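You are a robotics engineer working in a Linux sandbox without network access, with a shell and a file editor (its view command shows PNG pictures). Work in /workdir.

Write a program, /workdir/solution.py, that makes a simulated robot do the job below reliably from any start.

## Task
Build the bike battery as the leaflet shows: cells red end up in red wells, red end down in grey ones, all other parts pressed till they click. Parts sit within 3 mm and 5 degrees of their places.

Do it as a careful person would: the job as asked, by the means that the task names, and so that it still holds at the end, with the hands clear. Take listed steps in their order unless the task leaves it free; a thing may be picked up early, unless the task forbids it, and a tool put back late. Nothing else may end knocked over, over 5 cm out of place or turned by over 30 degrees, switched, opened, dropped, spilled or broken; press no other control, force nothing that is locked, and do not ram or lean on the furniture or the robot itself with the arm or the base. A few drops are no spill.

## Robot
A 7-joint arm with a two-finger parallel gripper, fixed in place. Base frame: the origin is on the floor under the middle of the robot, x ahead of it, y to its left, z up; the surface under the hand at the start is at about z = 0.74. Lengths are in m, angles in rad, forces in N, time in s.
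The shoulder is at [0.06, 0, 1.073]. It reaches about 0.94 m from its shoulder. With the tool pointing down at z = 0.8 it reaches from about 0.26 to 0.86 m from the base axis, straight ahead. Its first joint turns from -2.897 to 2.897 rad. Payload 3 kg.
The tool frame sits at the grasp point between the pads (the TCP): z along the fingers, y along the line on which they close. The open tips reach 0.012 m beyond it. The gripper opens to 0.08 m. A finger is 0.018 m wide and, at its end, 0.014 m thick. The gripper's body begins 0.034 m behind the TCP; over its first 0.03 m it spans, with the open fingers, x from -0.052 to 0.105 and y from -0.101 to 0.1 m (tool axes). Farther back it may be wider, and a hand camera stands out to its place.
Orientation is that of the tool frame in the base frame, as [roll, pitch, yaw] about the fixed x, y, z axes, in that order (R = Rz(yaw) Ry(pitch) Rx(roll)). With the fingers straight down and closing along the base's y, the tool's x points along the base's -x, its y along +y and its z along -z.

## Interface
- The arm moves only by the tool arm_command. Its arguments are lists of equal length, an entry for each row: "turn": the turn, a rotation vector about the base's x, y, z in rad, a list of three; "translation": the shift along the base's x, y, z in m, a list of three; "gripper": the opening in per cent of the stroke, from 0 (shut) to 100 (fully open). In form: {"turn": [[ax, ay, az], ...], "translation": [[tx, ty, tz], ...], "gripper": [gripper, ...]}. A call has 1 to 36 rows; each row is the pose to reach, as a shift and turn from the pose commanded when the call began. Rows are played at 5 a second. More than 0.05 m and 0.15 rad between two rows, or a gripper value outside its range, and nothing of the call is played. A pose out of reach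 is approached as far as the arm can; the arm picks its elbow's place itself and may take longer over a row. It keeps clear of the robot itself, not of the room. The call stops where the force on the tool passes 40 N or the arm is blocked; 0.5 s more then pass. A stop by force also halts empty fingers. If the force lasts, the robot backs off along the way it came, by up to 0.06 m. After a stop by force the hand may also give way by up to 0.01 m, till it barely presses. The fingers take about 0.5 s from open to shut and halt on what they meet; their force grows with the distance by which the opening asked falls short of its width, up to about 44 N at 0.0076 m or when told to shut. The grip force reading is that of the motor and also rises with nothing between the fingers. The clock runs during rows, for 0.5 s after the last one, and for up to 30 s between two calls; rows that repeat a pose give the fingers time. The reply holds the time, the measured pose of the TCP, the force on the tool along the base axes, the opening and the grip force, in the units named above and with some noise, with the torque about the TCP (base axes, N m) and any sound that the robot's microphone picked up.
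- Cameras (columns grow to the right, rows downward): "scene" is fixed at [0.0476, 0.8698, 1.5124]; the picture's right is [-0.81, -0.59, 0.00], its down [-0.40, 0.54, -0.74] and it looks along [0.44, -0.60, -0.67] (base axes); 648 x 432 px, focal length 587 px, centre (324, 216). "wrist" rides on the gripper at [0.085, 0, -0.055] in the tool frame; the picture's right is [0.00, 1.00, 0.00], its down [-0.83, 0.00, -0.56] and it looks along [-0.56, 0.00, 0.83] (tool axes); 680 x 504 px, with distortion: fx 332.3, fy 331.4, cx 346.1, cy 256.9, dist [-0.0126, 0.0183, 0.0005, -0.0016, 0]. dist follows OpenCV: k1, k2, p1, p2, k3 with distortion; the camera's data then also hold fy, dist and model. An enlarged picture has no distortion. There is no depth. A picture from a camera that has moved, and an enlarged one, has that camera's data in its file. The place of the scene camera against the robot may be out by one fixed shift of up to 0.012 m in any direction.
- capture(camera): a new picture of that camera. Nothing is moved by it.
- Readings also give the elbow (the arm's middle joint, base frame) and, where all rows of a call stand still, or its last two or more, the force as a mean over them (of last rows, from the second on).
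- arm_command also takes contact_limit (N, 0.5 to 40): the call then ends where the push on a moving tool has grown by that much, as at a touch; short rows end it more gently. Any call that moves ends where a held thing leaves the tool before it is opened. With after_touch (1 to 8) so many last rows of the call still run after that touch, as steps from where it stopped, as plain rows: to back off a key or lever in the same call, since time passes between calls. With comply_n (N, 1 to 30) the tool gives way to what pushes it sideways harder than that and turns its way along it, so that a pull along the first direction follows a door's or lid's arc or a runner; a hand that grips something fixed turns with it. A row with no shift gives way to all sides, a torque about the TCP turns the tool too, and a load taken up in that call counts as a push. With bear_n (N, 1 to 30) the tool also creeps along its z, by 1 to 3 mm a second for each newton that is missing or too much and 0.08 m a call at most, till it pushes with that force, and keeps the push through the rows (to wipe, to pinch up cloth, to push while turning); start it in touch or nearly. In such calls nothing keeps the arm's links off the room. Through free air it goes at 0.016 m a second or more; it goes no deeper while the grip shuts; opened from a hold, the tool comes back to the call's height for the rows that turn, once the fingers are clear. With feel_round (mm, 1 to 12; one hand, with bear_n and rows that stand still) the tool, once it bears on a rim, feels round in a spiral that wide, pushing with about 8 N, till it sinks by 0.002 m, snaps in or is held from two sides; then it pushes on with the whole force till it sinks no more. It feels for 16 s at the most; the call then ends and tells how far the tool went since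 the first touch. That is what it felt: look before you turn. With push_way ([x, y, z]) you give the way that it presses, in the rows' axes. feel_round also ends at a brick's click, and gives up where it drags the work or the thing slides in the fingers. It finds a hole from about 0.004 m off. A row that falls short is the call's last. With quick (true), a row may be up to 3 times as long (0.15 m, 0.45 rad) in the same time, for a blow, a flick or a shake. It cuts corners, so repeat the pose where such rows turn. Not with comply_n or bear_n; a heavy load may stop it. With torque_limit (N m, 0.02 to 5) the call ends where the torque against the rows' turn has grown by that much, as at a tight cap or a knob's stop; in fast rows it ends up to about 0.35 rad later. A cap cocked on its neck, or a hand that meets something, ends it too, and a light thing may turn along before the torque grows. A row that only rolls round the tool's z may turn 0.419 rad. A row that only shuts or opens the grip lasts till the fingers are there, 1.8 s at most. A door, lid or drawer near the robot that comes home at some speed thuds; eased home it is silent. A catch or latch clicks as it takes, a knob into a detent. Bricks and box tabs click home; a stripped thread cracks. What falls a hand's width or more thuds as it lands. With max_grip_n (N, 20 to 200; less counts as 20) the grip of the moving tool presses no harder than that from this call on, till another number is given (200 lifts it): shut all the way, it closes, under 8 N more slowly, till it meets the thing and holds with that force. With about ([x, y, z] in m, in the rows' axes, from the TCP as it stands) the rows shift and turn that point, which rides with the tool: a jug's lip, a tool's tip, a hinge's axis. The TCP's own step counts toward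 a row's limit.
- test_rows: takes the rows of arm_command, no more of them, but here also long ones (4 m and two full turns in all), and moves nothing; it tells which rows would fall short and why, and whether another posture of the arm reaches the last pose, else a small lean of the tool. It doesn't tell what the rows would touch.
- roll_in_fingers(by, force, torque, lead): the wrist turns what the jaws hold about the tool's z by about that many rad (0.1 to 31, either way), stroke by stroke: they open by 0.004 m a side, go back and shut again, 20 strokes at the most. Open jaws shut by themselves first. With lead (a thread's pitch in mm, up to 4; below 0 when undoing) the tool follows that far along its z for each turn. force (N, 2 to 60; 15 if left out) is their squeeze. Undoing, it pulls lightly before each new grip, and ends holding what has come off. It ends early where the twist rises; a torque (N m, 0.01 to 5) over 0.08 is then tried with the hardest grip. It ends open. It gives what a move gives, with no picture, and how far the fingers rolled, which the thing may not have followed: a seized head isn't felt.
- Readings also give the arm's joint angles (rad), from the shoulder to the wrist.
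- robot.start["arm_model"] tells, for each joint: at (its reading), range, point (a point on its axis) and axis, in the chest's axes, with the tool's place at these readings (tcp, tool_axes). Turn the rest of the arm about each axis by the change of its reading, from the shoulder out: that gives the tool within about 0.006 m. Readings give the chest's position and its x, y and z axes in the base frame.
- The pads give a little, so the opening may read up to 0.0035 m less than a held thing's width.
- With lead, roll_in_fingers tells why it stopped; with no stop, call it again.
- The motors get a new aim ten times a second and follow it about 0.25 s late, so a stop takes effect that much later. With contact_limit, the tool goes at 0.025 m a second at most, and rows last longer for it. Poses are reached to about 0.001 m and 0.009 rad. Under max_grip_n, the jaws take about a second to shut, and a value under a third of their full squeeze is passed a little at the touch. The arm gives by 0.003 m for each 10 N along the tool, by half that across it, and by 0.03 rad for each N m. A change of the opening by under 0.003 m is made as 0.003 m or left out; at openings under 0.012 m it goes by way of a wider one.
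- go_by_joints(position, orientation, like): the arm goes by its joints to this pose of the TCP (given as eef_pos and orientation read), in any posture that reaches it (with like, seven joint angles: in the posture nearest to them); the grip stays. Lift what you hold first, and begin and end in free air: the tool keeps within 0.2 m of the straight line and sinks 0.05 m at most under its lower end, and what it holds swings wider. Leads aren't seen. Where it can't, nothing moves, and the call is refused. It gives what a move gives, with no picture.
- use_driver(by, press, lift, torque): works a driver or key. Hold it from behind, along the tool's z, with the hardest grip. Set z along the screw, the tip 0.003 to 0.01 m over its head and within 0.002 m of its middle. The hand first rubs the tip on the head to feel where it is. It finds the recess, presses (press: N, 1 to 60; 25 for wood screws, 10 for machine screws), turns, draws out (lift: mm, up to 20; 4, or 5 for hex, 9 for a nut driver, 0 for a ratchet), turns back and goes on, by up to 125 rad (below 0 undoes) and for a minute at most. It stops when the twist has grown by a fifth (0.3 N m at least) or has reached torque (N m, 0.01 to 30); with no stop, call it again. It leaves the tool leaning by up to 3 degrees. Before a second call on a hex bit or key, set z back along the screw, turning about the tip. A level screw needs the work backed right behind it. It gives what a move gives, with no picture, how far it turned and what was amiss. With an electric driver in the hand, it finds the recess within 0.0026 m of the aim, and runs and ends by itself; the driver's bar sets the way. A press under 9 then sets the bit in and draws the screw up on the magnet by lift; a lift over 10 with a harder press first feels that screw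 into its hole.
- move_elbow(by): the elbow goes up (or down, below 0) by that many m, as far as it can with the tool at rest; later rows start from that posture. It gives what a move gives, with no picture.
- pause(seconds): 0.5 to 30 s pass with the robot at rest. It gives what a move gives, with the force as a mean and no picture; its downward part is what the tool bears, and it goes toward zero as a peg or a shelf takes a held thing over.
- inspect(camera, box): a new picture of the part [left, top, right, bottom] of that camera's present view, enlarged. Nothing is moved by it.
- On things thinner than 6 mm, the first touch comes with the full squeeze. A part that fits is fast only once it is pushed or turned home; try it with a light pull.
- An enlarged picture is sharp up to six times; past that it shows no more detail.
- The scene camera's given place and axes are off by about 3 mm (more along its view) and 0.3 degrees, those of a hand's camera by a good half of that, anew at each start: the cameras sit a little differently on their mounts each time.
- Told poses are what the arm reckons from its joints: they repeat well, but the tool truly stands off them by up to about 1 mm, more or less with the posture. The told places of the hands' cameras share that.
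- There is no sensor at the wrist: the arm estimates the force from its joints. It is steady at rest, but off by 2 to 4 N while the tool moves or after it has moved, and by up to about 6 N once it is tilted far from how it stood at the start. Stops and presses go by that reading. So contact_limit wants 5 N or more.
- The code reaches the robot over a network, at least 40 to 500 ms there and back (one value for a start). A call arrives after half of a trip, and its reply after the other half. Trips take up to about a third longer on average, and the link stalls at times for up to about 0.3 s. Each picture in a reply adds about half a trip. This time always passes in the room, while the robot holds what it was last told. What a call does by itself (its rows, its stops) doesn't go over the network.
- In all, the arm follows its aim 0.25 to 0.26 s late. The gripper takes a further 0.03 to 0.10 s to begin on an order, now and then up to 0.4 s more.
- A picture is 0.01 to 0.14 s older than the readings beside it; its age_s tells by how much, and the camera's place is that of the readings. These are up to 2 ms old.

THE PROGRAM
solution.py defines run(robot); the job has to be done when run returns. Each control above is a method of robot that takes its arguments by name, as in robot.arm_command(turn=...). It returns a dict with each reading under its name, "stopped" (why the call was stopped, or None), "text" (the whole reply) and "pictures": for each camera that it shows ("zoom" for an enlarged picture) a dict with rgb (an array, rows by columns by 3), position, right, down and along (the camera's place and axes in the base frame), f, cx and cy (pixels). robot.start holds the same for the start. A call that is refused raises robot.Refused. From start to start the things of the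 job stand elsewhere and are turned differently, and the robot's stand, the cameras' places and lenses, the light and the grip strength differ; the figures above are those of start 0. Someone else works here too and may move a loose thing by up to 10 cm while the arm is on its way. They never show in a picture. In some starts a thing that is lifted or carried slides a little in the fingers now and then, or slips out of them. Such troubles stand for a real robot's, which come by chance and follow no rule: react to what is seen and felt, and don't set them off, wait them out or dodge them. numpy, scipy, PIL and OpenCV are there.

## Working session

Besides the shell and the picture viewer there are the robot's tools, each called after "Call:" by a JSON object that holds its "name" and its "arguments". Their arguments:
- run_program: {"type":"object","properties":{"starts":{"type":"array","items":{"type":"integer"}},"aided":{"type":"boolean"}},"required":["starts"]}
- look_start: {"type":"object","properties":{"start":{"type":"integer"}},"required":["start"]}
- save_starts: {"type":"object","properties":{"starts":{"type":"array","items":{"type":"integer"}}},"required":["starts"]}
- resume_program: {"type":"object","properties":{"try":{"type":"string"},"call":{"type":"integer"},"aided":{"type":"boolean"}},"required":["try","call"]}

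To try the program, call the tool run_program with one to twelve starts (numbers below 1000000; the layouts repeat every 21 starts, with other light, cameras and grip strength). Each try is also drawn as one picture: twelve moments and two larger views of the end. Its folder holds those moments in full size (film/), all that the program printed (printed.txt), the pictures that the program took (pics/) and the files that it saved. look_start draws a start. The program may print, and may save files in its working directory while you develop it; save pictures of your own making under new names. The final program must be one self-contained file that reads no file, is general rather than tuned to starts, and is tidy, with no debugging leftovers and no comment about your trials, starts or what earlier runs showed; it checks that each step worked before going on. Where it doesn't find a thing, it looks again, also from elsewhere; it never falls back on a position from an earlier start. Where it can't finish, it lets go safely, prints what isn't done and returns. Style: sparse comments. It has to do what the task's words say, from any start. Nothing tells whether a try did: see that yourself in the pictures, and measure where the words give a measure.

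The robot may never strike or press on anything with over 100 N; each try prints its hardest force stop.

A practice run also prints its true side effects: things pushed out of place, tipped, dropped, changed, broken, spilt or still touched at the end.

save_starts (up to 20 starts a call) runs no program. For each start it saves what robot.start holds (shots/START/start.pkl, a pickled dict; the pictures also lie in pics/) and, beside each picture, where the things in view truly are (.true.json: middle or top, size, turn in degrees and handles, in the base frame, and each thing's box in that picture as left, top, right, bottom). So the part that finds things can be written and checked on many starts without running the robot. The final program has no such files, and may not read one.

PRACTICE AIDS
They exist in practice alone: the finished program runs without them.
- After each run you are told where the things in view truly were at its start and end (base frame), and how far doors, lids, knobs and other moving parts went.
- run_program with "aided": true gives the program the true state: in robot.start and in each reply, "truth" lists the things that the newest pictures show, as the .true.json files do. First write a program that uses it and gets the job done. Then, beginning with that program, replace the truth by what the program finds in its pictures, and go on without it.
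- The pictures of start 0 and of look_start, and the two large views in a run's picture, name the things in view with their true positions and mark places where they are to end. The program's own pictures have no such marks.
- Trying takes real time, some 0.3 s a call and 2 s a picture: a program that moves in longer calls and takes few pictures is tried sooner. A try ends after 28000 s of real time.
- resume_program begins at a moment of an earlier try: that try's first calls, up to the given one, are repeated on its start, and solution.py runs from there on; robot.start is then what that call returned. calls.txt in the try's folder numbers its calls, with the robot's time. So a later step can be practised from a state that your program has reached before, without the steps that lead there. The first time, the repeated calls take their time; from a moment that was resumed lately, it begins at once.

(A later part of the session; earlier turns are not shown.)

Call:
{"name": "run_program", "arguments": {"starts": [0,1,2,3,4,5,6,7,8,9]}}

```text
start 0: the program ran to its end; ended at 72 s after 37 calls; force stops 0; side effects: none; picture: runs/008_start0/film.png
truly, at the start (base frame, m): battery cell middle [0.434, 0.574, 0.772], turned -21.0 degrees; battery cell middle [0.591, 0.678, 0.772], turned 74.0 degrees; battery cell middle [0.516, 0.519, 0.776], turned -13.0 degrees; battery cell middle [0.564, 0.521, 0.776], turned 24.0 degrees; battery cell middle [0.374, 0.441, 0.772], turned 147.0 degrees; battery cell middle [0.566, 0.473, 0.776], turned 98.0 degrees; battery cell middle [0.52, 0.423, 0.776], turned 135.0 degrees; battery cell middle [0.568, 0.425, 0.776], turned 172.0 degrees; battery cell middle [0.38, 0.275, 0.772], turned -13.0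 degrees; battery cell middle [0.57, 0.377, 0.776], turned -114.0 degrees; cell bridge middle [0.686, 0.22, 0.751], turned -91.0 degrees; cell bridge middle [0.675, 0.146, 0.751], turned -58.0 degrees; cell bridge middle [0.481, -0.027, 0.751], turned -49.0 degrees; cell bridge middle [0.668, 0.059, 0.751], turned 161.0 degrees; cell bridge middle [0.632, -0.29, 0.751], turned -87.0 degrees; control board middle [0.683, -0.045, 0.776], turned -101.0 degrees
truly, at the end (base frame, m): battery cell middle [0.434, 0.574, 0.772], turned -21.0 degrees; battery cell middle [0.591, 0.678, 0.772], turned 74.0 degrees; battery cell middle [0.516, 0.519, 0.776], turned -13.0 degrees; battery cell middle [0.564, 0.521, 0.776], turned 24.0 degrees; battery cell middle [0.374, 0.441, 0.772], turned 147.0 degrees; battery cell middle [0.566, 0.473, 0.776], turned 98.0 degrees; battery cell middle [0.52, 0.423, 0.776], turned 135.0 degrees; battery cell middle [0.568, 0.425, 0.776], turned 172.0 degrees; battery cell middle [0.38, 0.275, 0.772], turned -13.0 degrees; battery cell middle [0.57, 0.377, 0.776], turned -114.0 degrees; cell bridge middle [0.686, 0.22, 0.751], turned -91.0 degrees; cell bridge middle [0.675, 0.146, 0.751], turned -58.0 degrees; cell bridge middle [0.481, -0.027, 0.751], turned -49.0 degrees; cell bridge middle [0.668, 0.059, 0.751], turned 161.0 degrees; cell bridge middle [0.632, -0.29, 0.751], turned -87.0 degrees; control board middle [0.683, -0.045, 0.776], turned -101.0 degrees
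cal [539.58 192.37 739.72] [0.   0.   0.09] [-1.36 -1.21 -1.96] [-0.08 -0.04 -0.12] 0.67 8 70.8

start 1: the program ran to its end; ended at 60 s after 37 calls; force stops 0; side effects: none; picture: runs/008_start1/film.png
truly, at the start (base frame, m): battery cell middle [0.553, 0.599, 0.772], turned 93.0 degrees; battery cell middle [0.63, 0.611, 0.772], turned -87.0 degrees; battery cell middle [0.536, 0.471, 0.776], turned -17.0 degrees; battery cell middle [0.584, 0.47, 0.776], turned 20.0 degrees; battery cell middle [0.388, 0.344, 0.772], turned 96.0 degrees; battery cell middle [0.583, 0.422, 0.776], turned 94.0 degrees; battery cell middle [0.534, 0.375, 0.776], turned 131.0 degrees; battery cell middle [0.582, 0.374, 0.776], turned 168.0 degrees; battery cell middle [0.46, 0.17, 0.772], turned 175.0 degrees; battery cell middle [0.581, 0.326, 0.776], turned -118.0 degrees; cell bridge middle [0.72, 0.078, 0.751], turned 128.0 degrees; cell bridge middle [0.755, -0.134, 0.751], turned 165.0 degrees; cell bridge middle [0.415, 0.036, 0.751], turned -98.0 degrees; cell bridge middle [0.441, -0.196, 0.751], turned -176.0 degrees; cell bridge middle [0.475, -0.331, 0.751], turned 19.0 degrees; control board middle [0.582, -0.126, 0.776], turned -117.0 degrees
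truly, at the end (base frame, m): battery cell middle [0.553, 0.599, 0.772], turned 93.0 degrees; battery cell middle [0.63, 0.611, 0.772], turned -87.0 degrees; battery cell middle [0.536, 0.471, 0.776], turned -17.0 degrees; battery cell middle [0.584, 0.47, 0.776], turned 20.0 degrees; battery cell middle [0.388, 0.344, 0.772], turned 96.0 degrees; battery cell middle [0.583, 0.422, 0.776], turned 94.0 degrees; battery cell middle [0.534, 0.375, 0.776], turned 131.0 degrees; battery cell middle [0.582, 0.374, 0.776], turned 168.0 degrees; battery cell middle [0.46, 0.17, 0.772], turned 175.0 degrees; battery cell middle [0.581, 0.326, 0.776], turned -118.0 degrees; cell bridge middle [0.72, 0.078, 0.751], turned 128.0 degrees; cell bridge middle [0.755, -0.134, 0.751], turned 165.0 degrees; cell bridge middle [0.415, 0.036, 0.751], turned -98.0 degrees; cell bridge middle [0.441, -0.196, 0.751], turned -176.0 degrees; cell bridge middle [0.475, -0.331, 0.751], turned 19.0 degrees; control board middle [0.582, -0.126, 0.776], turned -117.0 degrees
cal [539.43 142.32 739.54] [0.   0.   0.06] [ 0.95 -1.09 -1.42] [-0.02 -0.02 -0.13] 0.65 8 59.1

start 2: the program ran to its end; ended at 64 s after 38 calls; force stops 0; side effects: none; picture: runs/008_start2/film.png
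truly, at the start (base frame, m): battery cell middle [0.719, 0.233, 0.772], turned 35.0 degrees; battery cell middle [0.851, 0.054, 0.772], turned -84.0 degrees; battery cell middle [0.674, 0.114, 0.776], turned -62.0 degrees; battery cell middle [0.708, 0.079, 0.776], turned -25.0 degrees; battery cell middle [0.64, 0.08, 0.776], turned 12.0 degrees; battery cell middle [0.673, 0.046, 0.776], turned 49.0 degrees; battery cell middle [0.606, 0.047, 0.776], turned 86.0 degrees; battery cell middle [0.639, 0.013, 0.776], turned 123.0 degrees; battery cell middle [0.39, -0.153, 0.772], turned 144.0 degrees; battery cell middle [0.605, -0.021, 0.776], turned -163.0 degrees; cell bridge middle [0.467, -0.614, 0.751], turned -163.0 degrees; cell bridge middle [0.254, -0.285, 0.751], turned 49.0 degrees; cell bridge middle [0.3, -0.476, 0.751], turned 89.0 degrees; cell bridge middle [0.217, -0.584, 0.751], turned 7.0 degrees; cell bridge middle [0.172, -0.367, 0.751], turned -29.0 degrees; control board middle [0.528, -0.395, 0.776], turned -149.0 degrees
truly, at the end (base frame, m): battery cell middle [0.719, 0.233, 0.772], turned 35.0 degrees; battery cell middle [0.851, 0.054, 0.772], turned -84.0 degrees; battery cell middle [0.674, 0.114, 0.776], turned -62.0 degrees; battery cell middle [0.708, 0.079, 0.776], turned -25.0 degrees; battery cell middle [0.64, 0.08, 0.776], turned 12.0 degrees; battery cell middle [0.673, 0.046, 0.776], turned 49.0 degrees; battery cell middle [0.606, 0.047, 0.776], turned 86.0 degrees; battery cell middle [0.639, 0.013, 0.776], turned 123.0 degrees; battery cell middle [0.39, -0.153, 0.772], turned 144.0 degrees; battery cell middle [0.605, -0.021, 0.776], turned -163.0 degrees; cell bridge middle [0.467, -0.614, 0.751], turned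 -163.0 degrees; cell bridge middle [0.254, -0.285, 0.751], turned 49.0 degrees; cell bridge middle [0.3, -0.476, 0.751], turned 89.0 degrees; cell bridge middle [0.217, -0.584, 0.751], turned 7.0 degrees; cell bridge middle [0.172, -0.367, 0.751], turned -29.0 degrees; control board middle [0.528, -0.395, 0.776], turned -149.0 degrees
cal [ 518.21 -175.4   739.23] [  0.     0.   -44.82] [-1.42 -1.88  1.71] [-0.45  0.24  0.22] 0.63 8 63.6

start 3: the program ran to its end; ended at 52 s after 37 calls; force stops 0; side effects: none; picture: runs/008_start3/film.png
truly, at the start (base frame, m): battery cell middle [0.444, 0.502, 0.772], turned -29.0 degrees; battery cell middle [0.558, 0.621, 0.772], turned 89.0 degrees; battery cell middle [0.564, 0.49, 0.776], turned -12.0 degrees; battery cell middle [0.612, 0.493, 0.776], turned 25.0 degrees; battery cell middle [0.482, 0.39, 0.772], turned 35.0 degrees; battery cell middle [0.615, 0.446, 0.776], turned 99.0 degrees; battery cell middle [0.571, 0.394, 0.776], turned 136.0 degrees; battery cell middle [0.789, 0.401, 0.772], turned -151.0 degrees; battery cell middle [0.447, 0.159, 0.772], turned -86.0 degrees; battery cell middle [0.622, 0.35, 0.776], turned -113.0 degrees; cell bridge middle [0.716, 0.098, 0.751], turned -164.0 degrees; cell bridge middle [0.692, -0.229, 0.751], turned 17.0 degrees; cell bridge middle [0.695, -0.319, 0.751], turned 21.0 degrees; cell bridge middle [0.76, -0.219, 0.751], turned 140.0 degrees; cell bridge middle [0.54, -0.172, 0.751], turned 107.0 degrees; control board middle [0.691, -0.046, 0.776], turned -65.0 degrees
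truly, at the end (base frame, m): battery cell middle [0.444, 0.502, 0.772], turned -29.0 degrees; battery cell middle [0.558, 0.621, 0.772], turned 89.0 degrees; battery cell middle [0.564, 0.49, 0.776], turned -12.0 degrees; battery cell middle [0.612, 0.493, 0.776], turned 25.0 degrees; battery cell middle [0.482, 0.39, 0.772], turned 35.0 degrees; battery cell middle [0.615, 0.446, 0.776], turned 99.0 degrees; battery cell middle [0.571, 0.394, 0.776], turned 136.0 degrees; battery cell middle [0.789, 0.401, 0.772], turned -151.0 degrees; battery cell middle [0.447, 0.159, 0.772], turned -86.0 degrees; battery cell middle [0.622, 0.35, 0.776], turned -113.0 degrees; cell bridge middle [0.692, -0.229, 0.751], turned 17.0 degrees; cell bridge middle [0.695, -0.319, 0.751], turned 21.0 degrees; cell bridge middle [0.76, -0.219, 0.751], turned 140.0 degrees; plug-in fuse middle [0.498, -0.075, 0.744], turned -167.0 degrees; socket cap middle [0.459, -0.223, 0.749], turned -174.0 degrees; battery hood middle [0.711, 0.388, 0.793], turned -94.0 degrees
cal [589.45 142.   739.97] [ 0.    0.   -0.01] [-0.77  0.51 -0.95] [-0.04 -0.04  0.02] 0.65 8 52.4

start 4: the program ran to its end; ended at 60 s after 39 calls; force stops 0; side effects: none; picture: runs/008_start4/film.png
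truly, at the start (base frame, m): battery cell middle [0.439, 0.616, 0.772], turned -25.0 degrees; battery cell middle [0.692, 0.632, 0.772], turned 51.0 degrees; battery cell middle [0.439, 0.511, 0.776], turned -48.0 degrees; battery cell middle [0.48, 0.485, 0.776], turned -11.0 degrees; battery cell middle [0.414, 0.47, 0.776], turned 26.0 degrees; battery cell middle [0.454, 0.444, 0.776], turned 63.0 degrees; battery cell middle [0.388, 0.43, 0.776], turned 100.0 degrees; battery cell middle [0.428, 0.404, 0.776], turned 137.0 degrees; battery cell middle [0.367, 0.242, 0.772], turned 119.0 degrees; battery cell middle [0.403, 0.363, 0.776], turned -149.0 degrees; cell bridge middle [0.371, -0.276, 0.751], turned 140.0 degrees; cell bridge middle [0.361, 0.077, 0.751], turned 119.0 degrees; cell bridge middle [0.45, -0.112, 0.751], turned 130.0 degrees; cell bridge middle [0.676, -0.242, 0.751], turned 21.0 degrees; cell bridge middle [0.403, -0.014, 0.751], turned 98.0 degrees; control board middle [0.592, -0.025, 0.776], turned -54.0 degrees
truly, at the end (base frame, m): battery cell middle [0.439, 0.616, 0.772], turned -25.0 degrees; battery cell middle [0.692, 0.632, 0.772], turned 51.0 degrees; battery cell middle [0.439, 0.511, 0.776], turned -48.0 degrees; battery cell middle [0.48, 0.485, 0.776], turned -11.0 degrees; battery cell middle [0.414, 0.47, 0.776], turned 26.0 degrees; battery cell middle [0.454, 0.444, 0.776], turned 63.0 degrees; battery cell middle [0.388, 0.43, 0.776], turned 100.0 degrees; battery cell middle [0.428, 0.404, 0.776], turned 137.0 degrees; battery cell middle [0.367, 0.242, 0.772], turned 119.0 degrees; battery cell middle [0.403, 0.363, 0.776], turned -149.0 degrees; cell bridge middle [0.371, -0.276, 0.751], turned 140.0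 degrees; cell bridge middle [0.361, 0.077, 0.751], turned 119.0 degrees; cell bridge middle [0.45, -0.112, 0.751], turned 130.0 degrees; cell bridge middle [0.676, -0.242, 0.751], turned 21.0 degrees; cell bridge middle [0.403, -0.014, 0.751], turned 98.0 degrees; control board middle [0.592, -0.025, 0.776], turned -54.0 degrees
cal [490.39 191.38 739.57] [ 0.    0.   -0.06] [-0.85 -0.21  1.38] [0.14 0.04 0.06] 0.72 8 59.7

start 5: the program ran to its end; ended at 57 s after 38 calls; force stops 0; side effects: none; picture: runs/008_start5/film.png
truly, at the start (base frame, m): battery cell middle [0.446, 0.547, 0.772], turned 69.0 degrees; battery cell middle [0.635, 0.474, 0.772], turned -84.0 degrees; battery cell middle [0.526, 0.428, 0.776], turned -16.0 degrees; battery cell middle [0.574, 0.428, 0.776], turned 21.0 degrees; battery cell middle [0.404, 0.311, 0.772], turned -70.0 degrees; battery cell middle [0.574, 0.38, 0.776], turned 95.0 degrees; battery cell middle [0.526, 0.332, 0.776], turned 132.0 degrees; battery cell middle [0.574, 0.332, 0.776], turned 169.0 degrees; battery cell middle [0.665, 0.139, 0.772], turned 41.0 degrees; battery cell middle [0.574, 0.284, 0.776], turned -117.0 degrees; cell bridge middle [0.439, -0.167, 0.751], turned 137.0 degrees; cell bridge middle [0.633, 0.015, 0.751], turned -101.0 degrees; cell bridge middle [0.405, 0.035, 0.751], turned 60.0 degrees; cell bridge middle [0.453, -0.367, 0.751], turned 153.0 degrees; cell bridge middle [0.604, -0.348, 0.751], turned 3.0 degrees; control board middle [0.664, -0.088, 0.776], turned -83.0 degrees
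truly, at the end (base frame, m): battery cell middle [0.446, 0.547, 0.772], turned 69.0 degrees; battery cell middle [0.635, 0.474, 0.772], turned -84.0 degrees; battery cell middle [0.526, 0.428, 0.776], turned -16.0 degrees; battery cell middle [0.574, 0.428, 0.776], turned 21.0 degrees; battery cell middle [0.404, 0.311, 0.772], turned -70.0 degrees; battery cell middle [0.574, 0.38, 0.776], turned 95.0 degrees; battery cell middle [0.526, 0.332, 0.776], turned 132.0 degrees; battery cell middle [0.574, 0.332, 0.776], turned 169.0 degrees; battery cell middle [0.665, 0.139, 0.772], turned 41.0 degrees; battery cell middle [0.574, 0.284, 0.776], turned -117.0 degrees; cell bridge middle [0.439, -0.167, 0.751], turned 137.0 degrees; cell bridge middle [0.633, 0.015, 0.751], turned -101.0 degrees; cell bridge middle [0.405, 0.035, 0.751], turned 60.0 degrees; cell bridge middle [0.453, -0.367, 0.751], turned 153.0 degrees; cell bridge middle [0.604, -0.348, 0.751], turned 3.0 degrees; control board middle [0.664, -0.088, 0.776], turned -83.0 degrees
cal [539.9   91.95 740.42] [0.   0.   0.04] [-0.14 -0.46 -0.64] [-0.1   0.01  0.04] 0.7 8 56.7

start 6: the program ran to its end; ended at 63 s after 40 calls; force stops 0; side effects: none; picture: runs/008_start6/film.png
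truly, at the start (base frame, m): battery cell middle [0.219, 0.691, 0.772], turned -112.0 degrees; battery cell middle [0.389, 0.709, 0.772], turned 59.0 degrees; battery cell middle [0.273, 0.564, 0.776], turned 25.0 degrees; battery cell middle [0.309, 0.595, 0.776], turned 62.0 degrees; battery cell middle [0.235, 0.397, 0.772], turned 51.0 degrees; battery cell middle [0.34, 0.559, 0.776], turned 136.0 degrees; battery cell middle [0.336, 0.492, 0.776], turned 173.0 degrees; battery cell middle [0.372, 0.523, 0.776], turned -150.0 degrees; battery cell middle [0.405, 0.274, 0.772], turned 10.0 degrees; battery cell middle [0.404, 0.487, 0.776], turned -76.0 degrees; cell bridge middle [0.879, 0.096, 0.751], turned -134.0 degrees; cell bridge middle [0.691, 0.404, 0.751], turned 94.0 degrees; cell bridge middle [0.73, -0.094, 0.751], turned -10.0 degrees; cell bridge middle [0.819, -0.008, 0.751], turned 50.0 degrees; cell bridge middle [0.786, 0.294, 0.751], turned 153.0 degrees; control board middle [0.686, 0.164, 0.776], turned -33.0 degrees
truly, at the end (base frame, m): battery cell middle [0.219, 0.691, 0.772], turned -112.0 degrees; battery cell middle [0.389, 0.709, 0.772], turned 59.0 degrees; battery cell middle [0.273, 0.564, 0.776], turned 25.0 degrees; battery cell middle [0.309, 0.595, 0.776], turned 62.0 degrees; battery cell middle [0.235, 0.397, 0.772], turned 51.0 degrees; battery cell middle [0.34, 0.559, 0.776], turned 136.0 degrees; battery cell middle [0.336, 0.492, 0.776], turned 173.0 degrees; battery cell middle [0.372, 0.523, 0.776], turned -150.0 degrees; battery cell middle [0.405, 0.274, 0.772], turned 10.0 degrees; battery cell middle [0.404, 0.487, 0.776], turned -76.0 degrees; cell bridge middle [0.879, 0.096, 0.751], turned -134.0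 degrees; cell bridge middle [0.691, 0.404, 0.751], turned 94.0 degrees; cell bridge middle [0.73, -0.094, 0.751], turned -10.0 degrees; cell bridge middle [0.819, -0.008, 0.751], turned 50.0 degrees; cell bridge middle [0.786, 0.294, 0.751], turned 153.0 degrees; control board middle [0.686, 0.164, 0.776], turned -33.0 degrees
cal [528.84 306.07 739.35] [ 0.    0.   45.32] [-0.45 -1.77  1.16] [-0.05  0.21 -0.28] 0.66 8 62.9

start 7: the program ran to its end; ended at 54 s after 37 calls; force stops 0; side effects: none; picture: runs/008_start7/film.png
truly, at the start (base frame, m): battery cell middle [0.499, 0.689, 0.772], turned 45.0 degrees; battery cell middle [0.547, 0.633, 0.772], turned 175.0 degrees; battery cell middle [0.572, 0.519, 0.776], turned -17.0 degrees; battery cell middle [0.62, 0.518, 0.776], turned 20.0 degrees; battery cell middle [0.521, 0.494, 0.772], turned -2.0 degrees; battery cell middle [0.619, 0.47, 0.776], turned 94.0 degrees; battery cell middle [0.57, 0.423, 0.776], turned 131.0 degrees; battery cell middle [0.618, 0.422, 0.776], turned 168.0 degrees; battery cell middle [0.513, 0.151, 0.772], turned 129.0 degrees; battery cell middle [0.617, 0.374, 0.776], turned -118.0 degrees; cell bridge middle [0.459, -0.004, 0.751], turned -17.0 degrees; cell bridge middle [0.767, 0.166, 0.751], turned 86.0 degrees; cell bridge middle [0.625, -0.17, 0.751], turned 10.0 degrees; cell bridge middle [0.794, -0.054, 0.751], turned -152.0 degrees; cell bridge middle [0.469, -0.272, 0.751], turned -87.0 degrees; control board middle [0.587, -0.009, 0.776], turned -92.0 degrees
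truly, at the end (base frame, m): battery cell middle [0.499, 0.689, 0.772], turned 45.0 degrees; battery cell middle [0.547, 0.633, 0.772], turned 175.0 degrees; battery cell middle [0.572, 0.519, 0.776], turned -17.0 degrees; battery cell middle [0.62, 0.518, 0.776], turned 20.0 degrees; battery cell middle [0.521, 0.494, 0.772], turned -2.0 degrees; battery cell middle [0.619, 0.47, 0.776], turned 94.0 degrees; battery cell middle [0.57, 0.423, 0.776], turned 131.0 degrees; battery cell middle [0.618, 0.422, 0.776], turned 168.0 degrees; battery cell middle [0.513, 0.151, 0.772], turned 129.0 degrees; battery cell middle [0.617, 0.374, 0.776], turned -118.0 degrees; cell bridge middle [0.459, -0.004, 0.751], turned -17.0 degrees; cell bridge middle [0.767, 0.166, 0.751], turned 86.0 degrees; cell bridge middle [0.625, -0.17, 0.751], turned 10.0 degrees; cell bridge middle [0.794, -0.054, 0.751], turned -152.0 degrees; cell bridge middle [0.469, -0.272, 0.751], turned -87.0 degrees; control board middle [0.587, -0.009, 0.776], turned -92.0 degrees
cal [590.13 191.8  740.13] [0.   0.   0.03] [-0.64 -1.32 -0.3 ] [-0.3   0.15 -0.04] 0.68 8 53.6

start 8: the program ran to its end; ended at 56 s after 37 calls; force stops 0; side effects: none; picture: runs/008_start8/film.png
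truly, at the start (base frame, m): battery cell middle [0.052, 0.754, 0.772], turned -114.0 degrees; battery cell middle [0.131, 0.844, 0.772], turned -82.0 degrees; battery cell middle [0.175, 0.71, 0.776], turned 29.0 degrees; battery cell middle [0.209, 0.744, 0.776], turned 66.0 degrees; battery cell middle [0.115, 0.632, 0.772], turned -101.0 degrees; battery cell middle [0.243, 0.71, 0.776], turned 140.0 degrees; battery cell middle [0.243, 0.642, 0.776], turned 177.0 degrees; battery cell middle [0.277, 0.676, 0.776], turned -146.0 degrees; battery cell middle [0.278, 0.492, 0.749], turned 139.0 degrees; battery cell middle [0.311, 0.642, 0.776], turned -72.0 degrees; cell bridge middle [0.279, 0.436, 0.751], turned 107.0 degrees; cell bridge middle [0.617, 0.26, 0.751], turned -121.0 degrees; cell bridge middle [0.55, 0.193, 0.751], turned -163.0 degrees; cell bridge middle [0.579, 0.337, 0.751], turned 99.0 degrees; cell bridge middle [0.695, 0.23, 0.751], turned 149.0 degrees; control board middle [0.647, 0.404, 0.776], turned -40.0 degrees
truly, at the end (base frame, m): battery cell middle [0.052, 0.754, 0.772], turned -114.0 degrees; battery cell middle [0.131, 0.844, 0.772], turned -82.0 degrees; battery cell middle [0.175, 0.71, 0.776], turned 29.0 degrees; battery cell middle [0.209, 0.744, 0.776], turned 66.0 degrees; battery cell middle [0.115, 0.632, 0.772], turned -101.0 degrees; battery cell middle [0.243, 0.71, 0.776], turned 140.0 degrees; battery cell middle [0.243, 0.642, 0.776], turned 177.0 degrees; battery cell middle [0.277, 0.676, 0.776], turned -146.0 degrees; battery cell middle [0.278, 0.492, 0.749], turned 139.0 degrees; battery cell middle [0.311, 0.642, 0.776], turned -72.0 degrees; cell bridge middle [0.279, 0.436, 0.751], turned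 107.0 degrees; cell bridge middle [0.617, 0.26, 0.751], turned -121.0 degrees; cell bridge middle [0.55, 0.193, 0.751], turned -163.0 degrees; cell bridge middle [0.579, 0.337, 0.751], turned 99.0 degrees; cell bridge middle [0.695, 0.23, 0.751], turned 149.0 degrees; control board middle [0.647, 0.404, 0.776], turned -40.0 degrees
cal [422.3  482.53 739.43] [ 0.    0.   45.08] [-2.1  -1.59  1.71] [-0.44  0.13 -0.01] 0.61 8 55.4

start 9: the program ran to its end; ended at 58 s after 36 calls; force stops 0; side effects: none; picture: runs/008_start9/film.png
truly, at the start (base frame, m): battery cell middle [0.045, 0.524, 0.772], turned 30.0 degrees; battery cell middle [0.194, 0.76, 0.772], turned 146.0 degrees; battery cell middle [0.093, 0.63, 0.776], turned 30.0 degrees; battery cell middle [0.126, 0.665, 0.776], turned 67.0 degrees; battery cell middle [0.127, 0.597, 0.776], turned 104.0 degrees; battery cell middle [0.161, 0.632, 0.776], turned 141.0 degrees; battery cell middle [0.162, 0.564, 0.776], turned 178.0 degrees; battery cell middle [0.195, 0.599, 0.776], turned -145.0 degrees; battery cell middle [0.236, 0.409, 0.772], turned 73.0 degrees; battery cell middle [0.23, 0.565, 0.776], turned -71.0 degrees; cell bridge middle [0.571, 0.018, 0.751], turned 127.0 degrees; cell bridge middle [0.335, 0.265, 0.751], turned -109.0 degrees; cell bridge middle [0.547, 0.448, 0.751], turned 137.0 degrees; cell bridge middle [0.573, 0.144, 0.751], turned -24.0 degrees; cell bridge middle [0.669, 0.264, 0.751], turned 178.0 degrees; control board middle [0.587, 0.402, 0.776], turned -44.0 degrees
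truly, at the end (base frame, m): battery cell middle [0.045, 0.524, 0.772], turned 30.0 degrees; battery cell middle [0.194, 0.76, 0.772], turned 146.0 degrees; battery cell middle [0.093, 0.63, 0.776], turned 30.0 degrees; battery cell middle [0.126, 0.665, 0.776], turned 67.0 degrees; battery cell middle [0.127, 0.597, 0.776], turned 104.0 degrees; battery cell middle [0.161, 0.632, 0.776], turned 141.0 degrees; battery cell middle [0.162, 0.564, 0.776], turned 178.0 degrees; battery cell middle [0.195, 0.599, 0.776], turned -145.0 degrees; battery cell middle [0.236, 0.409, 0.772], turned 73.0 degrees; battery cell middle [0.23, 0.565, 0.776], turned -71.0 degrees; cell bridge middle [0.571, 0.018, 0.751], turned 127.0 degrees; cell bridge middle [0.335, 0.265, 0.751], turned -109.0 degrees; cell bridge middle [0.547, 0.448, 0.751], turned 137.0 degrees; cell bridge middle [0.573, 0.144, 0.751], turned -24.0 degrees; cell bridge middle [0.669, 0.264, 0.751], turned 178.0 degrees; control board middle [0.587, 0.402, 0.776], turned -44.0 degrees
cal [352.06 411.25 739.86] [ 0.  0. 45.] [ 1.08 -0.96  0.21] [-0.16  0.14  0.07] 0.71 8 58.0
```

Call:
{"name": "run_program", "arguments": {"starts": [10,11,12,13,14,15,16,17,18,19]}}

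```text
start 10: the program ran to its end; ended at 61 s after 36 calls; force stops 0; side effects: none; picture: runs/009_start10/film.png
truly, at the start (base frame, m): battery cell middle [-0.005, 0.626, 0.772], turned -168.0 degrees; battery cell middle [0.156, 0.835, 0.772], turned -151.0 degrees; battery cell middle [0.072, 0.699, 0.776], turned 28.0 degrees; battery cell middle [0.107, 0.732, 0.776], turned 65.0 degrees; battery cell middle [0.106, 0.664, 0.776], turned 102.0 degrees; battery cell middle [0.14, 0.697, 0.776], turned 139.0 degrees; battery cell middle [0.139, 0.63, 0.776], turned 176.0 degrees; battery cell middle [0.174, 0.663, 0.776], turned -147.0 degrees; battery cell middle [0.233, 0.409, 0.772], turned 130.0 degrees; battery cell middle [0.207, 0.628, 0.776], turned -73.0 degrees; cell bridge middle [0.716, 0.284, 0.751], turned 179.0 degrees; cell bridge middle [0.422, 0.599, 0.751], turned -12.0 degrees; cell bridge middle [0.461, 0.212, 0.751], turned -173.0 degrees; cell bridge middle [0.686, 0.199, 0.751], turned 49.0 degrees; cell bridge middle [0.366, 0.299, 0.751], turned 110.0 degrees; control board middle [0.556, 0.525, 0.776], turned -42.0 degrees
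truly, at the end (base frame, m): battery cell middle [-0.005, 0.626, 0.772], turned -168.0 degrees; battery cell middle [0.156, 0.835, 0.772], turned -151.0 degrees; battery cell middle [0.072, 0.699, 0.776], turned 28.0 degrees; battery cell middle [0.107, 0.732, 0.776], turned 65.0 degrees; battery cell middle [0.106, 0.664, 0.776], turned 102.0 degrees; battery cell middle [0.14, 0.697, 0.776], turned 139.0 degrees; battery cell middle [0.139, 0.63, 0.776], turned 176.0 degrees; battery cell middle [0.174, 0.663, 0.776], turned -147.0 degrees; battery cell middle [0.233, 0.409, 0.772], turned 130.0 degrees; battery cell middle [0.207, 0.628, 0.776], turned -73.0 degrees; cell bridge middle [0.422, 0.599, 0.751], turned -12.0 degrees; cell bridge middle [0.366, 0.299, 0.751], turned 110.0 degrees; battery hood middle [0.292, 0.732, 0.776], turned -26.0 degrees; cell holder middle [0.123, 0.681, 0.752], turned -46.0 degrees
cal [352.05 482.13 740.13] [ 0.  0. 45.] [ 1.02 -1.13  3.42] [-0.    0.08  0.26] 0.69 8 60.7

start 11: the program ran to its end; ended at 65 s after 38 calls; force stops 0; side effects: none; picture: runs/009_start11/film.png
truly, at the start (base frame, m): battery cell middle [0.505, 0.689, 0.772], turned 124.0 degrees; battery cell middle [0.706, 0.612, 0.772], turned -77.0 degrees; battery cell middle [0.576, 0.578, 0.776], turned -16.0 degrees; battery cell middle [0.624, 0.578, 0.776], turned 21.0 degrees; battery cell middle [0.526, 0.481, 0.772], turned -35.0 degrees; battery cell middle [0.624, 0.53, 0.776], turned 95.0 degrees; battery cell middle [0.576, 0.482, 0.776], turned 132.0 degrees; battery cell middle [0.781, 0.46, 0.772], turned -172.0 degrees; battery cell middle [0.49, 0.378, 0.772], turned 147.0 degrees; battery cell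 middle [0.624, 0.434, 0.776], turned -117.0 degrees; cell bridge middle [0.686, -0.121, 0.751], turned 98.0 degrees; cell bridge middle [0.48, 0.248, 0.751], turned 133.0 degrees; cell bridge middle [0.713, 0.141, 0.751], turned 0.0 degrees; cell bridge middle [0.592, -0.045, 0.751], turned -164.0 degrees; cell bridge middle [0.826, -0.119, 0.751], turned -135.0 degrees; control board middle [0.727, 0.043, 0.776], turned -82.0 degrees
truly, at the end (base frame, m): battery cell middle [0.505, 0.689, 0.772], turned 124.0 degrees; battery cell middle [0.706, 0.612, 0.772], turned -77.0 degrees; battery cell middle [0.576, 0.578, 0.776], turned -16.0 degrees; battery cell middle [0.624, 0.578, 0.776], turned 21.0 degrees; battery cell middle [0.526, 0.481, 0.772], turned -35.0 degrees; battery cell middle [0.624, 0.53, 0.776], turned 95.0 degrees; battery cell middle [0.576, 0.482, 0.776], turned 132.0 degrees; battery cell middle [0.781, 0.46, 0.772], turned -172.0 degrees; battery cell middle [0.49, 0.378, 0.772], turned 147.0 degrees; battery cell middle [0.624, 0.434, 0.776], turned -117.0 degrees; cell bridge middle [0.686, -0.121, 0.751], turned 98.0 degrees; cell bridge middle [0.48, 0.248, 0.751], turned 133.0 degrees; cell bridge middle [0.713, 0.141, 0.751], turned 0.0 degrees; cell bridge middle [0.592, -0.045, 0.751], turned -164.0 degrees; cell bridge middle [0.826, -0.119, 0.751], turned -135.0 degrees; control board middle [0.727, 0.043, 0.776], turned -82.0 degrees
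cal [589.87 241.99 739.96] [0.   0.   0.05] [ 0.31 -1.32 -1.72] [-0.28  0.04 -0.03] 0.7 8 64.1

start 12: the program ran to its end; ended at 63 s after 37 calls; force stops 0; side effects: none; picture: runs/009_start12/film.png
truly, at the start (base frame, m): battery cell middle [0.454, 0.485, 0.772], turned 81.0 degrees; battery cell middle [0.662, 0.484, 0.772], turned -68.0 degrees; battery cell middle [0.528, 0.376, 0.776], turned -13.0 degrees; battery cell middle [0.576, 0.379, 0.776], turned 24.0 degrees; battery cell middle [0.431, 0.234, 0.772], turned -139.0 degrees; battery cell middle [0.579, 0.331, 0.776], turned 98.0 degrees; battery cell middle [0.533, 0.28, 0.776], turned 135.0 degrees; battery cell middle [0.581, 0.283, 0.776], turned 172.0 degrees; battery cell middle [0.401, 0.086, 0.772], turned 73.0 degrees; battery cell middle [0.584, 0.235, 0.776], turned -114.0 degrees; cell bridge middle [0.441, -0.276, 0.751], turned 74.0 degrees; cell bridge middle [0.699, 0.083, 0.751], turned -46.0 degrees; cell bridge middle [0.416, 0.012, 0.751], turned -131.0 degrees; cell bridge middle [0.653, -0.3, 0.751], turned -101.0 degrees; cell bridge middle [0.439, -0.38, 0.751], turned 134.0 degrees; control board middle [0.632, -0.151, 0.776], turned -80.0 degrees
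truly, at the end (base frame, m): battery cell middle [0.454, 0.485, 0.772], turned 81.0 degrees; battery cell middle [0.662, 0.484, 0.772], turned -68.0 degrees; battery cell middle [0.528, 0.376, 0.776], turned -13.0 degrees; battery cell middle [0.576, 0.379, 0.776], turned 24.0 degrees; battery cell middle [0.431, 0.234, 0.772], turned -139.0 degrees; battery cell middle [0.579, 0.331, 0.776], turned 98.0 degrees; battery cell middle [0.533, 0.28, 0.776], turned 135.0 degrees; battery cell middle [0.581, 0.283, 0.776], turned 172.0 degrees; battery cell middle [0.401, 0.086, 0.772], turned 73.0 degrees; battery cell middle [0.584, 0.235, 0.776], turned -114.0 degrees; cell bridge middle [0.441, -0.276, 0.751], turned 74.0 degrees; cell bridge middle [0.699, 0.083, 0.751], turned -46.0 degrees; cell bridge middle [0.416, 0.012, 0.751], turned -131.0 degrees; cell bridge middle [0.653, -0.3, 0.751], turned -101.0 degrees; cell bridge middle [0.439, -0.38, 0.751], turned 134.0 degrees; control board middle [0.632, -0.151, 0.776], turned -80.0 degrees
cal [540.1   42.41 739.92] [0.   0.   0.14] [-0.65 -1.89  1.72] [-0.09 -0.   -0.04] 0.7 8 62.4

start 13: the program ran to its end; ended at 58 s after 37 calls; force stops 0; side effects: none; picture: runs/009_start13/film.png
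truly, at the start (base frame, m): battery cell middle [0.669, -0.483, 0.772], turned -15.0 degrees; battery cell middle [0.474, -0.758, 0.772], turned 146.0 degrees; battery cell middle [0.528, -0.526, 0.776], turned -106.0 degrees; battery cell middle [0.528, -0.574, 0.776], turned -69.0 degrees; battery cell middle [0.385, -0.455, 0.772], turned -110.0 degrees; battery cell middle [0.48, -0.574, 0.776], turned 5.0 degrees; battery cell middle [0.432, -0.526, 0.776], turned 42.0 degrees; battery cell middle [0.432, -0.574, 0.776], turned 79.0 degrees; battery cell middle [0.209, -0.397, 0.772], turned -169.0 degrees; battery cell middle [0.384, -0.574, 0.776], turned 153.0 degrees; cell bridge middle [-0.249, -0.586, 0.751], turned 73.0 degrees; cell bridge middle [0.13, -0.667, 0.751], turned -50.0 degrees; cell bridge middle [-0.011, -0.46, 0.751], turned 87.0 degrees; cell bridge middle [-0.194, -0.528, 0.751], turned 79.0 degrees; cell bridge middle [-0.278, -0.42, 0.751], turned -166.0 degrees; control board middle [-0.017, -0.653, 0.776], turned -178.0 degrees
truly, at the end (base frame, m): battery cell middle [0.669, -0.483, 0.772], turned -15.0 degrees; battery cell middle [0.474, -0.758, 0.772], turned 146.0 degrees; battery cell middle [0.528, -0.526, 0.776], turned -106.0 degrees; battery cell middle [0.528, -0.574, 0.776], turned -69.0 degrees; battery cell middle [0.385, -0.455, 0.772], turned -110.0 degrees; battery cell middle [0.48, -0.574, 0.776], turned 5.0 degrees; battery cell middle [0.432, -0.526, 0.776], turned 42.0 degrees; battery cell middle [0.432, -0.574, 0.776], turned 79.0 degrees; battery cell middle [0.209, -0.397, 0.772], turned -169.0 degrees; battery cell middle [0.384, -0.574, 0.776], turned 153.0 degrees; cell bridge middle [-0.249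, -0.586, 0.751], turned 73.0 degrees; cell bridge middle [0.13, -0.667, 0.751], turned -50.0 degrees; cell bridge middle [-0.011, -0.46, 0.751], turned 87.0 degrees; cell bridge middle [-0.194, -0.528, 0.751], turned 79.0 degrees; cell bridge middle [-0.278, -0.42, 0.751], turned -166.0 degrees; control board middle [-0.017, -0.653, 0.776], turned -178.0 degrees
cal [ 191.83 -540.09  739.41] [  0.   0. -90.] [-0.76  0.5  -5.51] [ 0.05  0.06 -0.07] 0.6 8 57.5

start 14: the program ran to its end; ended at 53 s after 36 calls; force stops 0; side effects: none; picture: runs/009_start14/film.png
truly, at the start (base frame, m): battery cell middle [0.235, 0.806, 0.772], turned -63.0 degrees; battery cell middle [0.175, 0.778, 0.776], turned -8.0 degrees; battery cell middle [0.175, 0.71, 0.776], turned 29.0 degrees; battery cell middle [0.209, 0.744, 0.776], turned 66.0 degrees; battery cell middle [0.25, 0.5, 0.772], turned -72.0 degrees; battery cell middle [0.243, 0.71, 0.776], turned 140.0 degrees; battery cell middle [0.243, 0.642, 0.776], turned 177.0 degrees; battery cell middle [0.407, 0.725, 0.772], turned -138.0 degrees; battery cell middle [0.191, 0.609, 0.772], turned -25.0 degrees; battery cell middle [0.311, 0.642, 0.776], turned -72.0 degrees; cell bridge middle [0.486, 0.246, 0.751], turned -7.0 degrees; cell bridge middle [0.767, 0.41, 0.751], turned 129.0 degrees; cell bridge middle [0.79, 0.211, 0.751], turned -52.0 degrees; cell bridge middle [0.588, 0.304, 0.751], turned -148.0 degrees; cell bridge middle [0.704, 0.289, 0.751], turned 168.0 degrees; control board middle [0.64, 0.421, 0.776], turned -45.0 degrees
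truly, at the end (base frame, m): battery cell middle [0.235, 0.806, 0.772], turned -63.0 degrees; battery cell middle [0.175, 0.778, 0.776], turned -8.0 degrees; battery cell middle [0.175, 0.71, 0.776], turned 29.0 degrees; battery cell middle [0.209, 0.744, 0.776], turned 66.0 degrees; battery cell middle [0.25, 0.5, 0.772], turned -72.0 degrees; battery cell middle [0.243, 0.71, 0.776], turned 140.0 degrees; battery cell middle [0.243, 0.642, 0.776], turned 177.0 degrees; battery cell middle [0.407, 0.725, 0.772], turned -138.0 degrees; battery cell middle [0.191, 0.609, 0.772], turned -25.0 degrees; battery cell middle [0.311, 0.642, 0.776], turned -72.0 degrees; cell bridge middle [0.486, 0.246, 0.751], turned -7.0 degrees; cell bridge middle [0.767, 0.41, 0.751], turned 129.0 degrees; cell bridge middle [0.79, 0.211, 0.751], turned -52.0 degrees; cell bridge middle [0.588, 0.304, 0.751], turned -148.0 degrees; cell bridge middle [0.704, 0.289, 0.751], turned 168.0 degrees; control board middle [0.64, 0.421, 0.776], turned -45.0 degrees
skip 170 -30
cal [422.38 482.03 739.3 ] [ 0.    0.   44.94] [-0.73 -1.39 -0.96] [0.05 0.15 0.23] 0.68 7 53.1

start 15: the program ran to its end; ended at 57 s after 37 calls; force stops 0; side effects: none; picture: runs/009_start15/film.png
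truly, at the start (base frame, m): battery cell middle [0.434, 0.501, 0.772], turned 143.0 degrees; battery cell middle [0.679, 0.491, 0.772], turned -107.0 degrees; battery cell middle [0.575, 0.543, 0.776], turned -16.0 degrees; battery cell middle [0.623, 0.543, 0.776], turned 21.0 degrees; battery cell middle [0.488, 0.404, 0.772], turned 13.0 degrees; battery cell middle [0.623, 0.495, 0.776], turned 95.0 degrees; battery cell middle [0.575, 0.447, 0.776], turned 132.0 degrees; battery cell middle [0.623, 0.447, 0.776], turned 169.0 degrees; battery cell middle [0.493, 0.247, 0.772], turned -27.0 degrees; battery cell middle [0.624, 0.399, 0.776], turned -117.0 degrees; cell bridge middle [0.433, 0.272, 0.751], turned -30.0 degrees; cell bridge middle [0.469, 0.161, 0.751], turned 59.0 degrees; cell bridge middle [0.724, -0.169, 0.751], turned 18.0 degrees; cell bridge middle [0.546, -0.318, 0.751], turned -61.0 degrees; cell bridge middle [0.489, 0.034, 0.751], turned -136.0 degrees; control board middle [0.718, 0.033, 0.776], turned -87.0 degrees
truly, at the end (base frame, m): battery cell middle [0.434, 0.501, 0.772], turned 143.0 degrees; battery cell middle [0.679, 0.491, 0.772], turned -107.0 degrees; battery cell middle [0.575, 0.543, 0.776], turned -16.0 degrees; battery cell middle [0.623, 0.543, 0.776], turned 21.0 degrees; battery cell middle [0.488, 0.404, 0.772], turned 13.0 degrees; battery cell middle [0.623, 0.495, 0.776], turned 95.0 degrees; battery cell middle [0.575, 0.447, 0.776], turned 132.0 degrees; battery cell middle [0.623, 0.447, 0.776], turned 169.0 degrees; battery cell middle [0.493, 0.247, 0.772], turned -27.0 degrees; battery cell middle [0.624, 0.399, 0.776], turned -117.0 degrees; cell bridge middle [0.433, 0.272, 0.751], turned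 -30.0 degrees; cell bridge middle [0.469, 0.161, 0.751], turned 59.0 degrees; cell bridge middle [0.724, -0.169, 0.751], turned 18.0 degrees; cell bridge middle [0.546, -0.318, 0.751], turned -61.0 degrees; cell bridge middle [0.489, 0.034, 0.751], turned -136.0 degrees; control board middle [0.718, 0.033, 0.776], turned -87.0 degrees
cal [590.23 191.82 740.34] [0.   0.   0.03] [ 0.86 -1.12  1.14] [0.13 0.04 0.04] 0.68 8 57.2

start 16: the program ran to its end; ended at 65 s after 37 calls; force stops 0; side effects: none; picture: runs/009_start16/film.png
truly, at the start (base frame, m): battery cell middle [0.478, 0.526, 0.772], turned 159.0 degrees; battery cell middle [0.767, 0.448, 0.772], turned 31.0 degrees; battery cell middle [0.559, 0.471, 0.776], turned -19.0 degrees; battery cell middle [0.607, 0.468, 0.776], turned 18.0 degrees; battery cell middle [0.497, 0.375, 0.772], turned 16.0 degrees; battery cell middle [0.604, 0.42, 0.776], turned 92.0 degrees; battery cell middle [0.553, 0.375, 0.776], turned 129.0 degrees; battery cell middle [0.601, 0.372, 0.776], turned 166.0 degrees; battery cell middle [0.421, 0.077, 0.772], turned 138.0 degrees; battery cell middle [0.598, 0.325, 0.776], turned -120.0 degrees; cell bridge middle [0.39, 0.009, 0.751], turned -147.0 degrees; cell bridge middle [0.536, -0.198, 0.751], turned -110.0 degrees; cell bridge middle [0.724, -0.304, 0.751], turned 63.0 degrees; cell bridge middle [0.416, -0.248, 0.751], turned -10.0 degrees; cell bridge middle [0.528, -0.279, 0.751], turned 173.0 degrees; control board middle [0.648, -0.122, 0.776], turned -90.0 degrees
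truly, at the end (base frame, m): battery cell middle [0.478, 0.526, 0.772], turned 159.0 degrees; battery cell middle [0.767, 0.448, 0.772], turned 31.0 degrees; battery cell middle [0.559, 0.471, 0.776], turned -19.0 degrees; battery cell middle [0.607, 0.468, 0.776], turned 18.0 degrees; battery cell middle [0.497, 0.375, 0.772], turned 16.0 degrees; battery cell middle [0.604, 0.42, 0.776], turned 92.0 degrees; battery cell middle [0.553, 0.375, 0.776], turned 129.0 degrees; battery cell middle [0.601, 0.372, 0.776], turned 166.0 degrees; battery cell middle [0.421, 0.077, 0.772], turned 138.0 degrees; battery cell middle [0.598, 0.325, 0.776], turned -120.0 degrees; cell bridge middle [0.39, 0.009, 0.751], turned -147.0 degrees; cell bridge middle [0.536, -0.198, 0.751], turned -110.0 degrees; cell bridge middle [0.724, -0.304, 0.751], turned 63.0 degrees; cell bridge middle [0.416, -0.248, 0.751], turned -10.0 degrees; cell bridge middle [0.528, -0.279, 0.751], turned 173.0 degrees; control board middle [0.648, -0.122, 0.776], turned -90.0 degrees
cal [540.02  92.47 739.88] [0.   0.   0.07] [-0.44  1.24  1.94] [ 0.04 -0.1   0.07] 0.69 8 64.3

start 17: the program ran to its end; ended at 58 s after 37 calls; force stops 0; side effects: none; picture: runs/009_start17/film.png
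truly, at the start (base frame, m): battery cell middle [0.458, 0.506, 0.772], turned -173.0 degrees; battery cell middle [0.735, 0.586, 0.772], turned 175.0 degrees; battery cell middle [0.576, 0.478, 0.776], turned -16.0 degrees; battery cell middle [0.624, 0.478, 0.776], turned 21.0 degrees; battery cell middle [0.519, 0.389, 0.772], turned -162.0 degrees; battery cell middle [0.624, 0.43, 0.776], turned 95.0 degrees; battery cell middle [0.576, 0.382, 0.776], turned 132.0 degrees; battery cell middle [0.624, 0.382, 0.776], turned 169.0 degrees; battery cell middle [0.607, 0.301, 0.766], turned 6.0 degrees; battery cell middle [0.624, 0.334, 0.776], turned -117.0 degrees; cell bridge middle [0.668, -0.203, 0.751], turned -150.0 degrees; cell bridge middle [0.807, -0.196, 0.751], turned -59.0 degrees; cell bridge middle [0.624, -0.11, 0.751], turned -66.0 degrees; cell bridge middle [0.466, -0.102, 0.751], turned -128.0 degrees; cell bridge middle [0.487, -0.185, 0.751], turned -153.0 degrees; control board middle [0.736, -0.065, 0.776], turned -94.0 degrees
truly, at the end (base frame, m): battery cell middle [0.458, 0.506, 0.772], turned -173.0 degrees; battery cell middle [0.735, 0.586, 0.772], turned 175.0 degrees; battery cell middle [0.576, 0.478, 0.776], turned -16.0 degrees; battery cell middle [0.624, 0.478, 0.776], turned 21.0 degrees; battery cell middle [0.519, 0.389, 0.772], turned -162.0 degrees; battery cell middle [0.624, 0.43, 0.776], turned 95.0 degrees; battery cell middle [0.576, 0.382, 0.776], turned 132.0 degrees; battery cell middle [0.624, 0.382, 0.776], turned 169.0 degrees; battery cell middle [0.607, 0.301, 0.766], turned 6.0 degrees; battery cell middle [0.624, 0.334, 0.776], turned -117.0 degrees; cell bridge middle [0.807, -0.196, 0.751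], turned -59.0 degrees; cell bridge middle [0.466, -0.102, 0.751], turned -128.0 degrees; cell bridge middle [0.487, -0.185, 0.751], turned -153.0 degrees; control board middle [0.736, -0.065, 0.776], turned -94.0 degrees; socket cap middle [0.504, 0.008, 0.749], turned -52.0 degrees; battery hood middle [0.738, 0.465, 0.776], turned -90.0 degrees
cal [589.93 142.92 740.21] [0.   0.   0.13] [-1.59  0.18  0.96] [-0.11  0.1  -0.13] 0.71 8 58.0

start 18: the program ran to its end; ended at 58 s after 38 calls; force stops 0; side effects: none; picture: runs/009_start18/film.png
truly, at the start (base frame, m): battery cell middle [0.483, 0.552, 0.772], turned 83.0 degrees; battery cell middle [0.613, 0.53, 0.772], turned 132.0 degrees; battery cell middle [0.559, 0.417, 0.776], turned -18.0 degrees; battery cell middle [0.607, 0.415, 0.776], turned 19.0 degrees; battery cell middle [0.486, 0.328, 0.772], turned -23.0 degrees; battery cell middle [0.605, 0.367, 0.776], turned 93.0 degrees; battery cell middle [0.555, 0.321, 0.776], turned 130.0 degrees; battery cell middle [0.603, 0.319, 0.776], turned 167.0 degrees; battery cell middle [0.431, 0.066, 0.772], turned -164.0 degrees; battery cell middle [0.602, 0.271, 0.776], turned -119.0 degrees; cell bridge middle [0.545, -0.339, 0.751], turned -77.0 degrees; cell bridge middle [0.543, -0.149, 0.751], turned 33.0 degrees; cell bridge middle [0.467, -0.024, 0.751], turned 163.0 degrees; cell bridge middle [0.756, -0.002, 0.751], turned -66.0 degrees; cell bridge middle [0.794, -0.131, 0.751], turned 12.0 degrees; control board middle [0.693, -0.14, 0.776], turned -110.0 degrees
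truly, at the end (base frame, m): battery cell middle [0.483, 0.552, 0.772], turned 83.0 degrees; battery cell middle [0.613, 0.53, 0.772], turned 132.0 degrees; battery cell middle [0.559, 0.417, 0.776], turned -18.0 degrees; battery cell middle [0.607, 0.415, 0.776], turned 19.0 degrees; battery cell middle [0.486, 0.328, 0.772], turned -23.0 degrees; battery cell middle [0.605, 0.367, 0.776], turned 93.0 degrees; battery cell middle [0.555, 0.321, 0.776], turned 130.0 degrees; battery cell middle [0.603, 0.319, 0.776], turned 167.0 degrees; battery cell middle [0.431, 0.066, 0.772], turned -164.0 degrees; battery cell middle [0.602, 0.271, 0.776], turned -119.0 degrees; cell bridge middle [0.545, -0.339, 0.751], turned -77.0 degrees; cell bridge middle [0.543, -0.149, 0.751], turned 33.0 degrees; cell bridge middle [0.467, -0.024, 0.751], turned 163.0 degrees; cell bridge middle [0.756, -0.002, 0.751], turned -66.0 degrees; cell bridge middle [0.794, -0.131, 0.751], turned 12.0 degrees; plug-in fuse middle [0.767, 0.068, 0.744], turned 95.0 degrees
cal [588.83  92.81 740.6 ] [0.   0.   0.15] [-0.51 -2.48 -0.05] [-0.48 -0.15 -0.16] 0.61 8 58.2

start 19: the program ran to its end; ended at 59 s after 37 calls; force stops 0; side effects: none; picture: runs/009_start19/film.png
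truly, at the start (base frame, m): battery cell middle [0.33, 0.406, 0.772], turned 43.0 degrees; battery cell middle [0.474, 0.607, 0.772], turned 52.0 degrees; battery cell middle [0.476, 0.478, 0.776], turned -16.0 degrees; battery cell middle [0.524, 0.478, 0.776], turned 21.0 degrees; battery cell middle [0.357, 0.317, 0.772], turned 54.0 degrees; battery cell middle [0.524, 0.43, 0.776], turned 95.0 degrees; battery cell middle [0.476, 0.382, 0.776], turned 132.0 degrees; battery cell middle [0.578, 0.345, 0.772], turned -77.0 degrees; battery cell middle [0.476, 0.334, 0.776], turned -154.0 degrees; battery cell middle [0.524, 0.334, 0.776], turned -117.0 degrees; cell bridge middle [0.47, -0.345, 0.751], turned -150.0 degrees; cell bridge middle [0.481, -0.124, 0.751], turned 161.0 degrees; cell bridge middle [0.681, -0.091, 0.751], turned -127.0 degrees; cell bridge middle [0.588, -0.133, 0.751], turned 50.0 degrees; cell bridge middle [0.394, -0.262, 0.751], turned 156.0 degrees; control board middle [0.693, 0.05, 0.776], turned -120.0 degrees
truly, at the end (base frame, m): battery cell middle [0.33, 0.406, 0.772], turned 43.0 degrees; battery cell middle [0.474, 0.607, 0.772], turned 52.0 degrees; battery cell middle [0.476, 0.478, 0.776], turned -16.0 degrees; battery cell middle [0.524, 0.478, 0.776], turned 21.0 degrees; battery cell middle [0.357, 0.317, 0.772], turned 54.0 degrees; battery cell middle [0.524, 0.43, 0.776], turned 95.0 degrees; battery cell middle [0.476, 0.382, 0.776], turned 132.0 degrees; battery cell middle [0.578, 0.345, 0.772], turned -77.0 degrees; battery cell middle [0.476, 0.334, 0.776], turned -154.0 degrees; battery cell middle [0.524, 0.334, 0.776], turned -117.0 degrees; cell bridge middle [0.47, -0.345, 0.751], turned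 -150.0 degrees; cell bridge middle [0.481, -0.124, 0.751], turned 161.0 degrees; cell bridge middle [0.394, -0.262, 0.751], turned 156.0 degrees; battery hood middle [0.742, 0.47, 0.776], turned -162.0 degrees; cell holder middle [0.5, 0.43, 0.752], turned -90.0 degrees
cal [490.69 140.98 739.96] [ 0.    0.   -0.15] [ 1.22 -0.12  1.41] [-0.35  0.05  0.  ] 0.71 8 58.9
```

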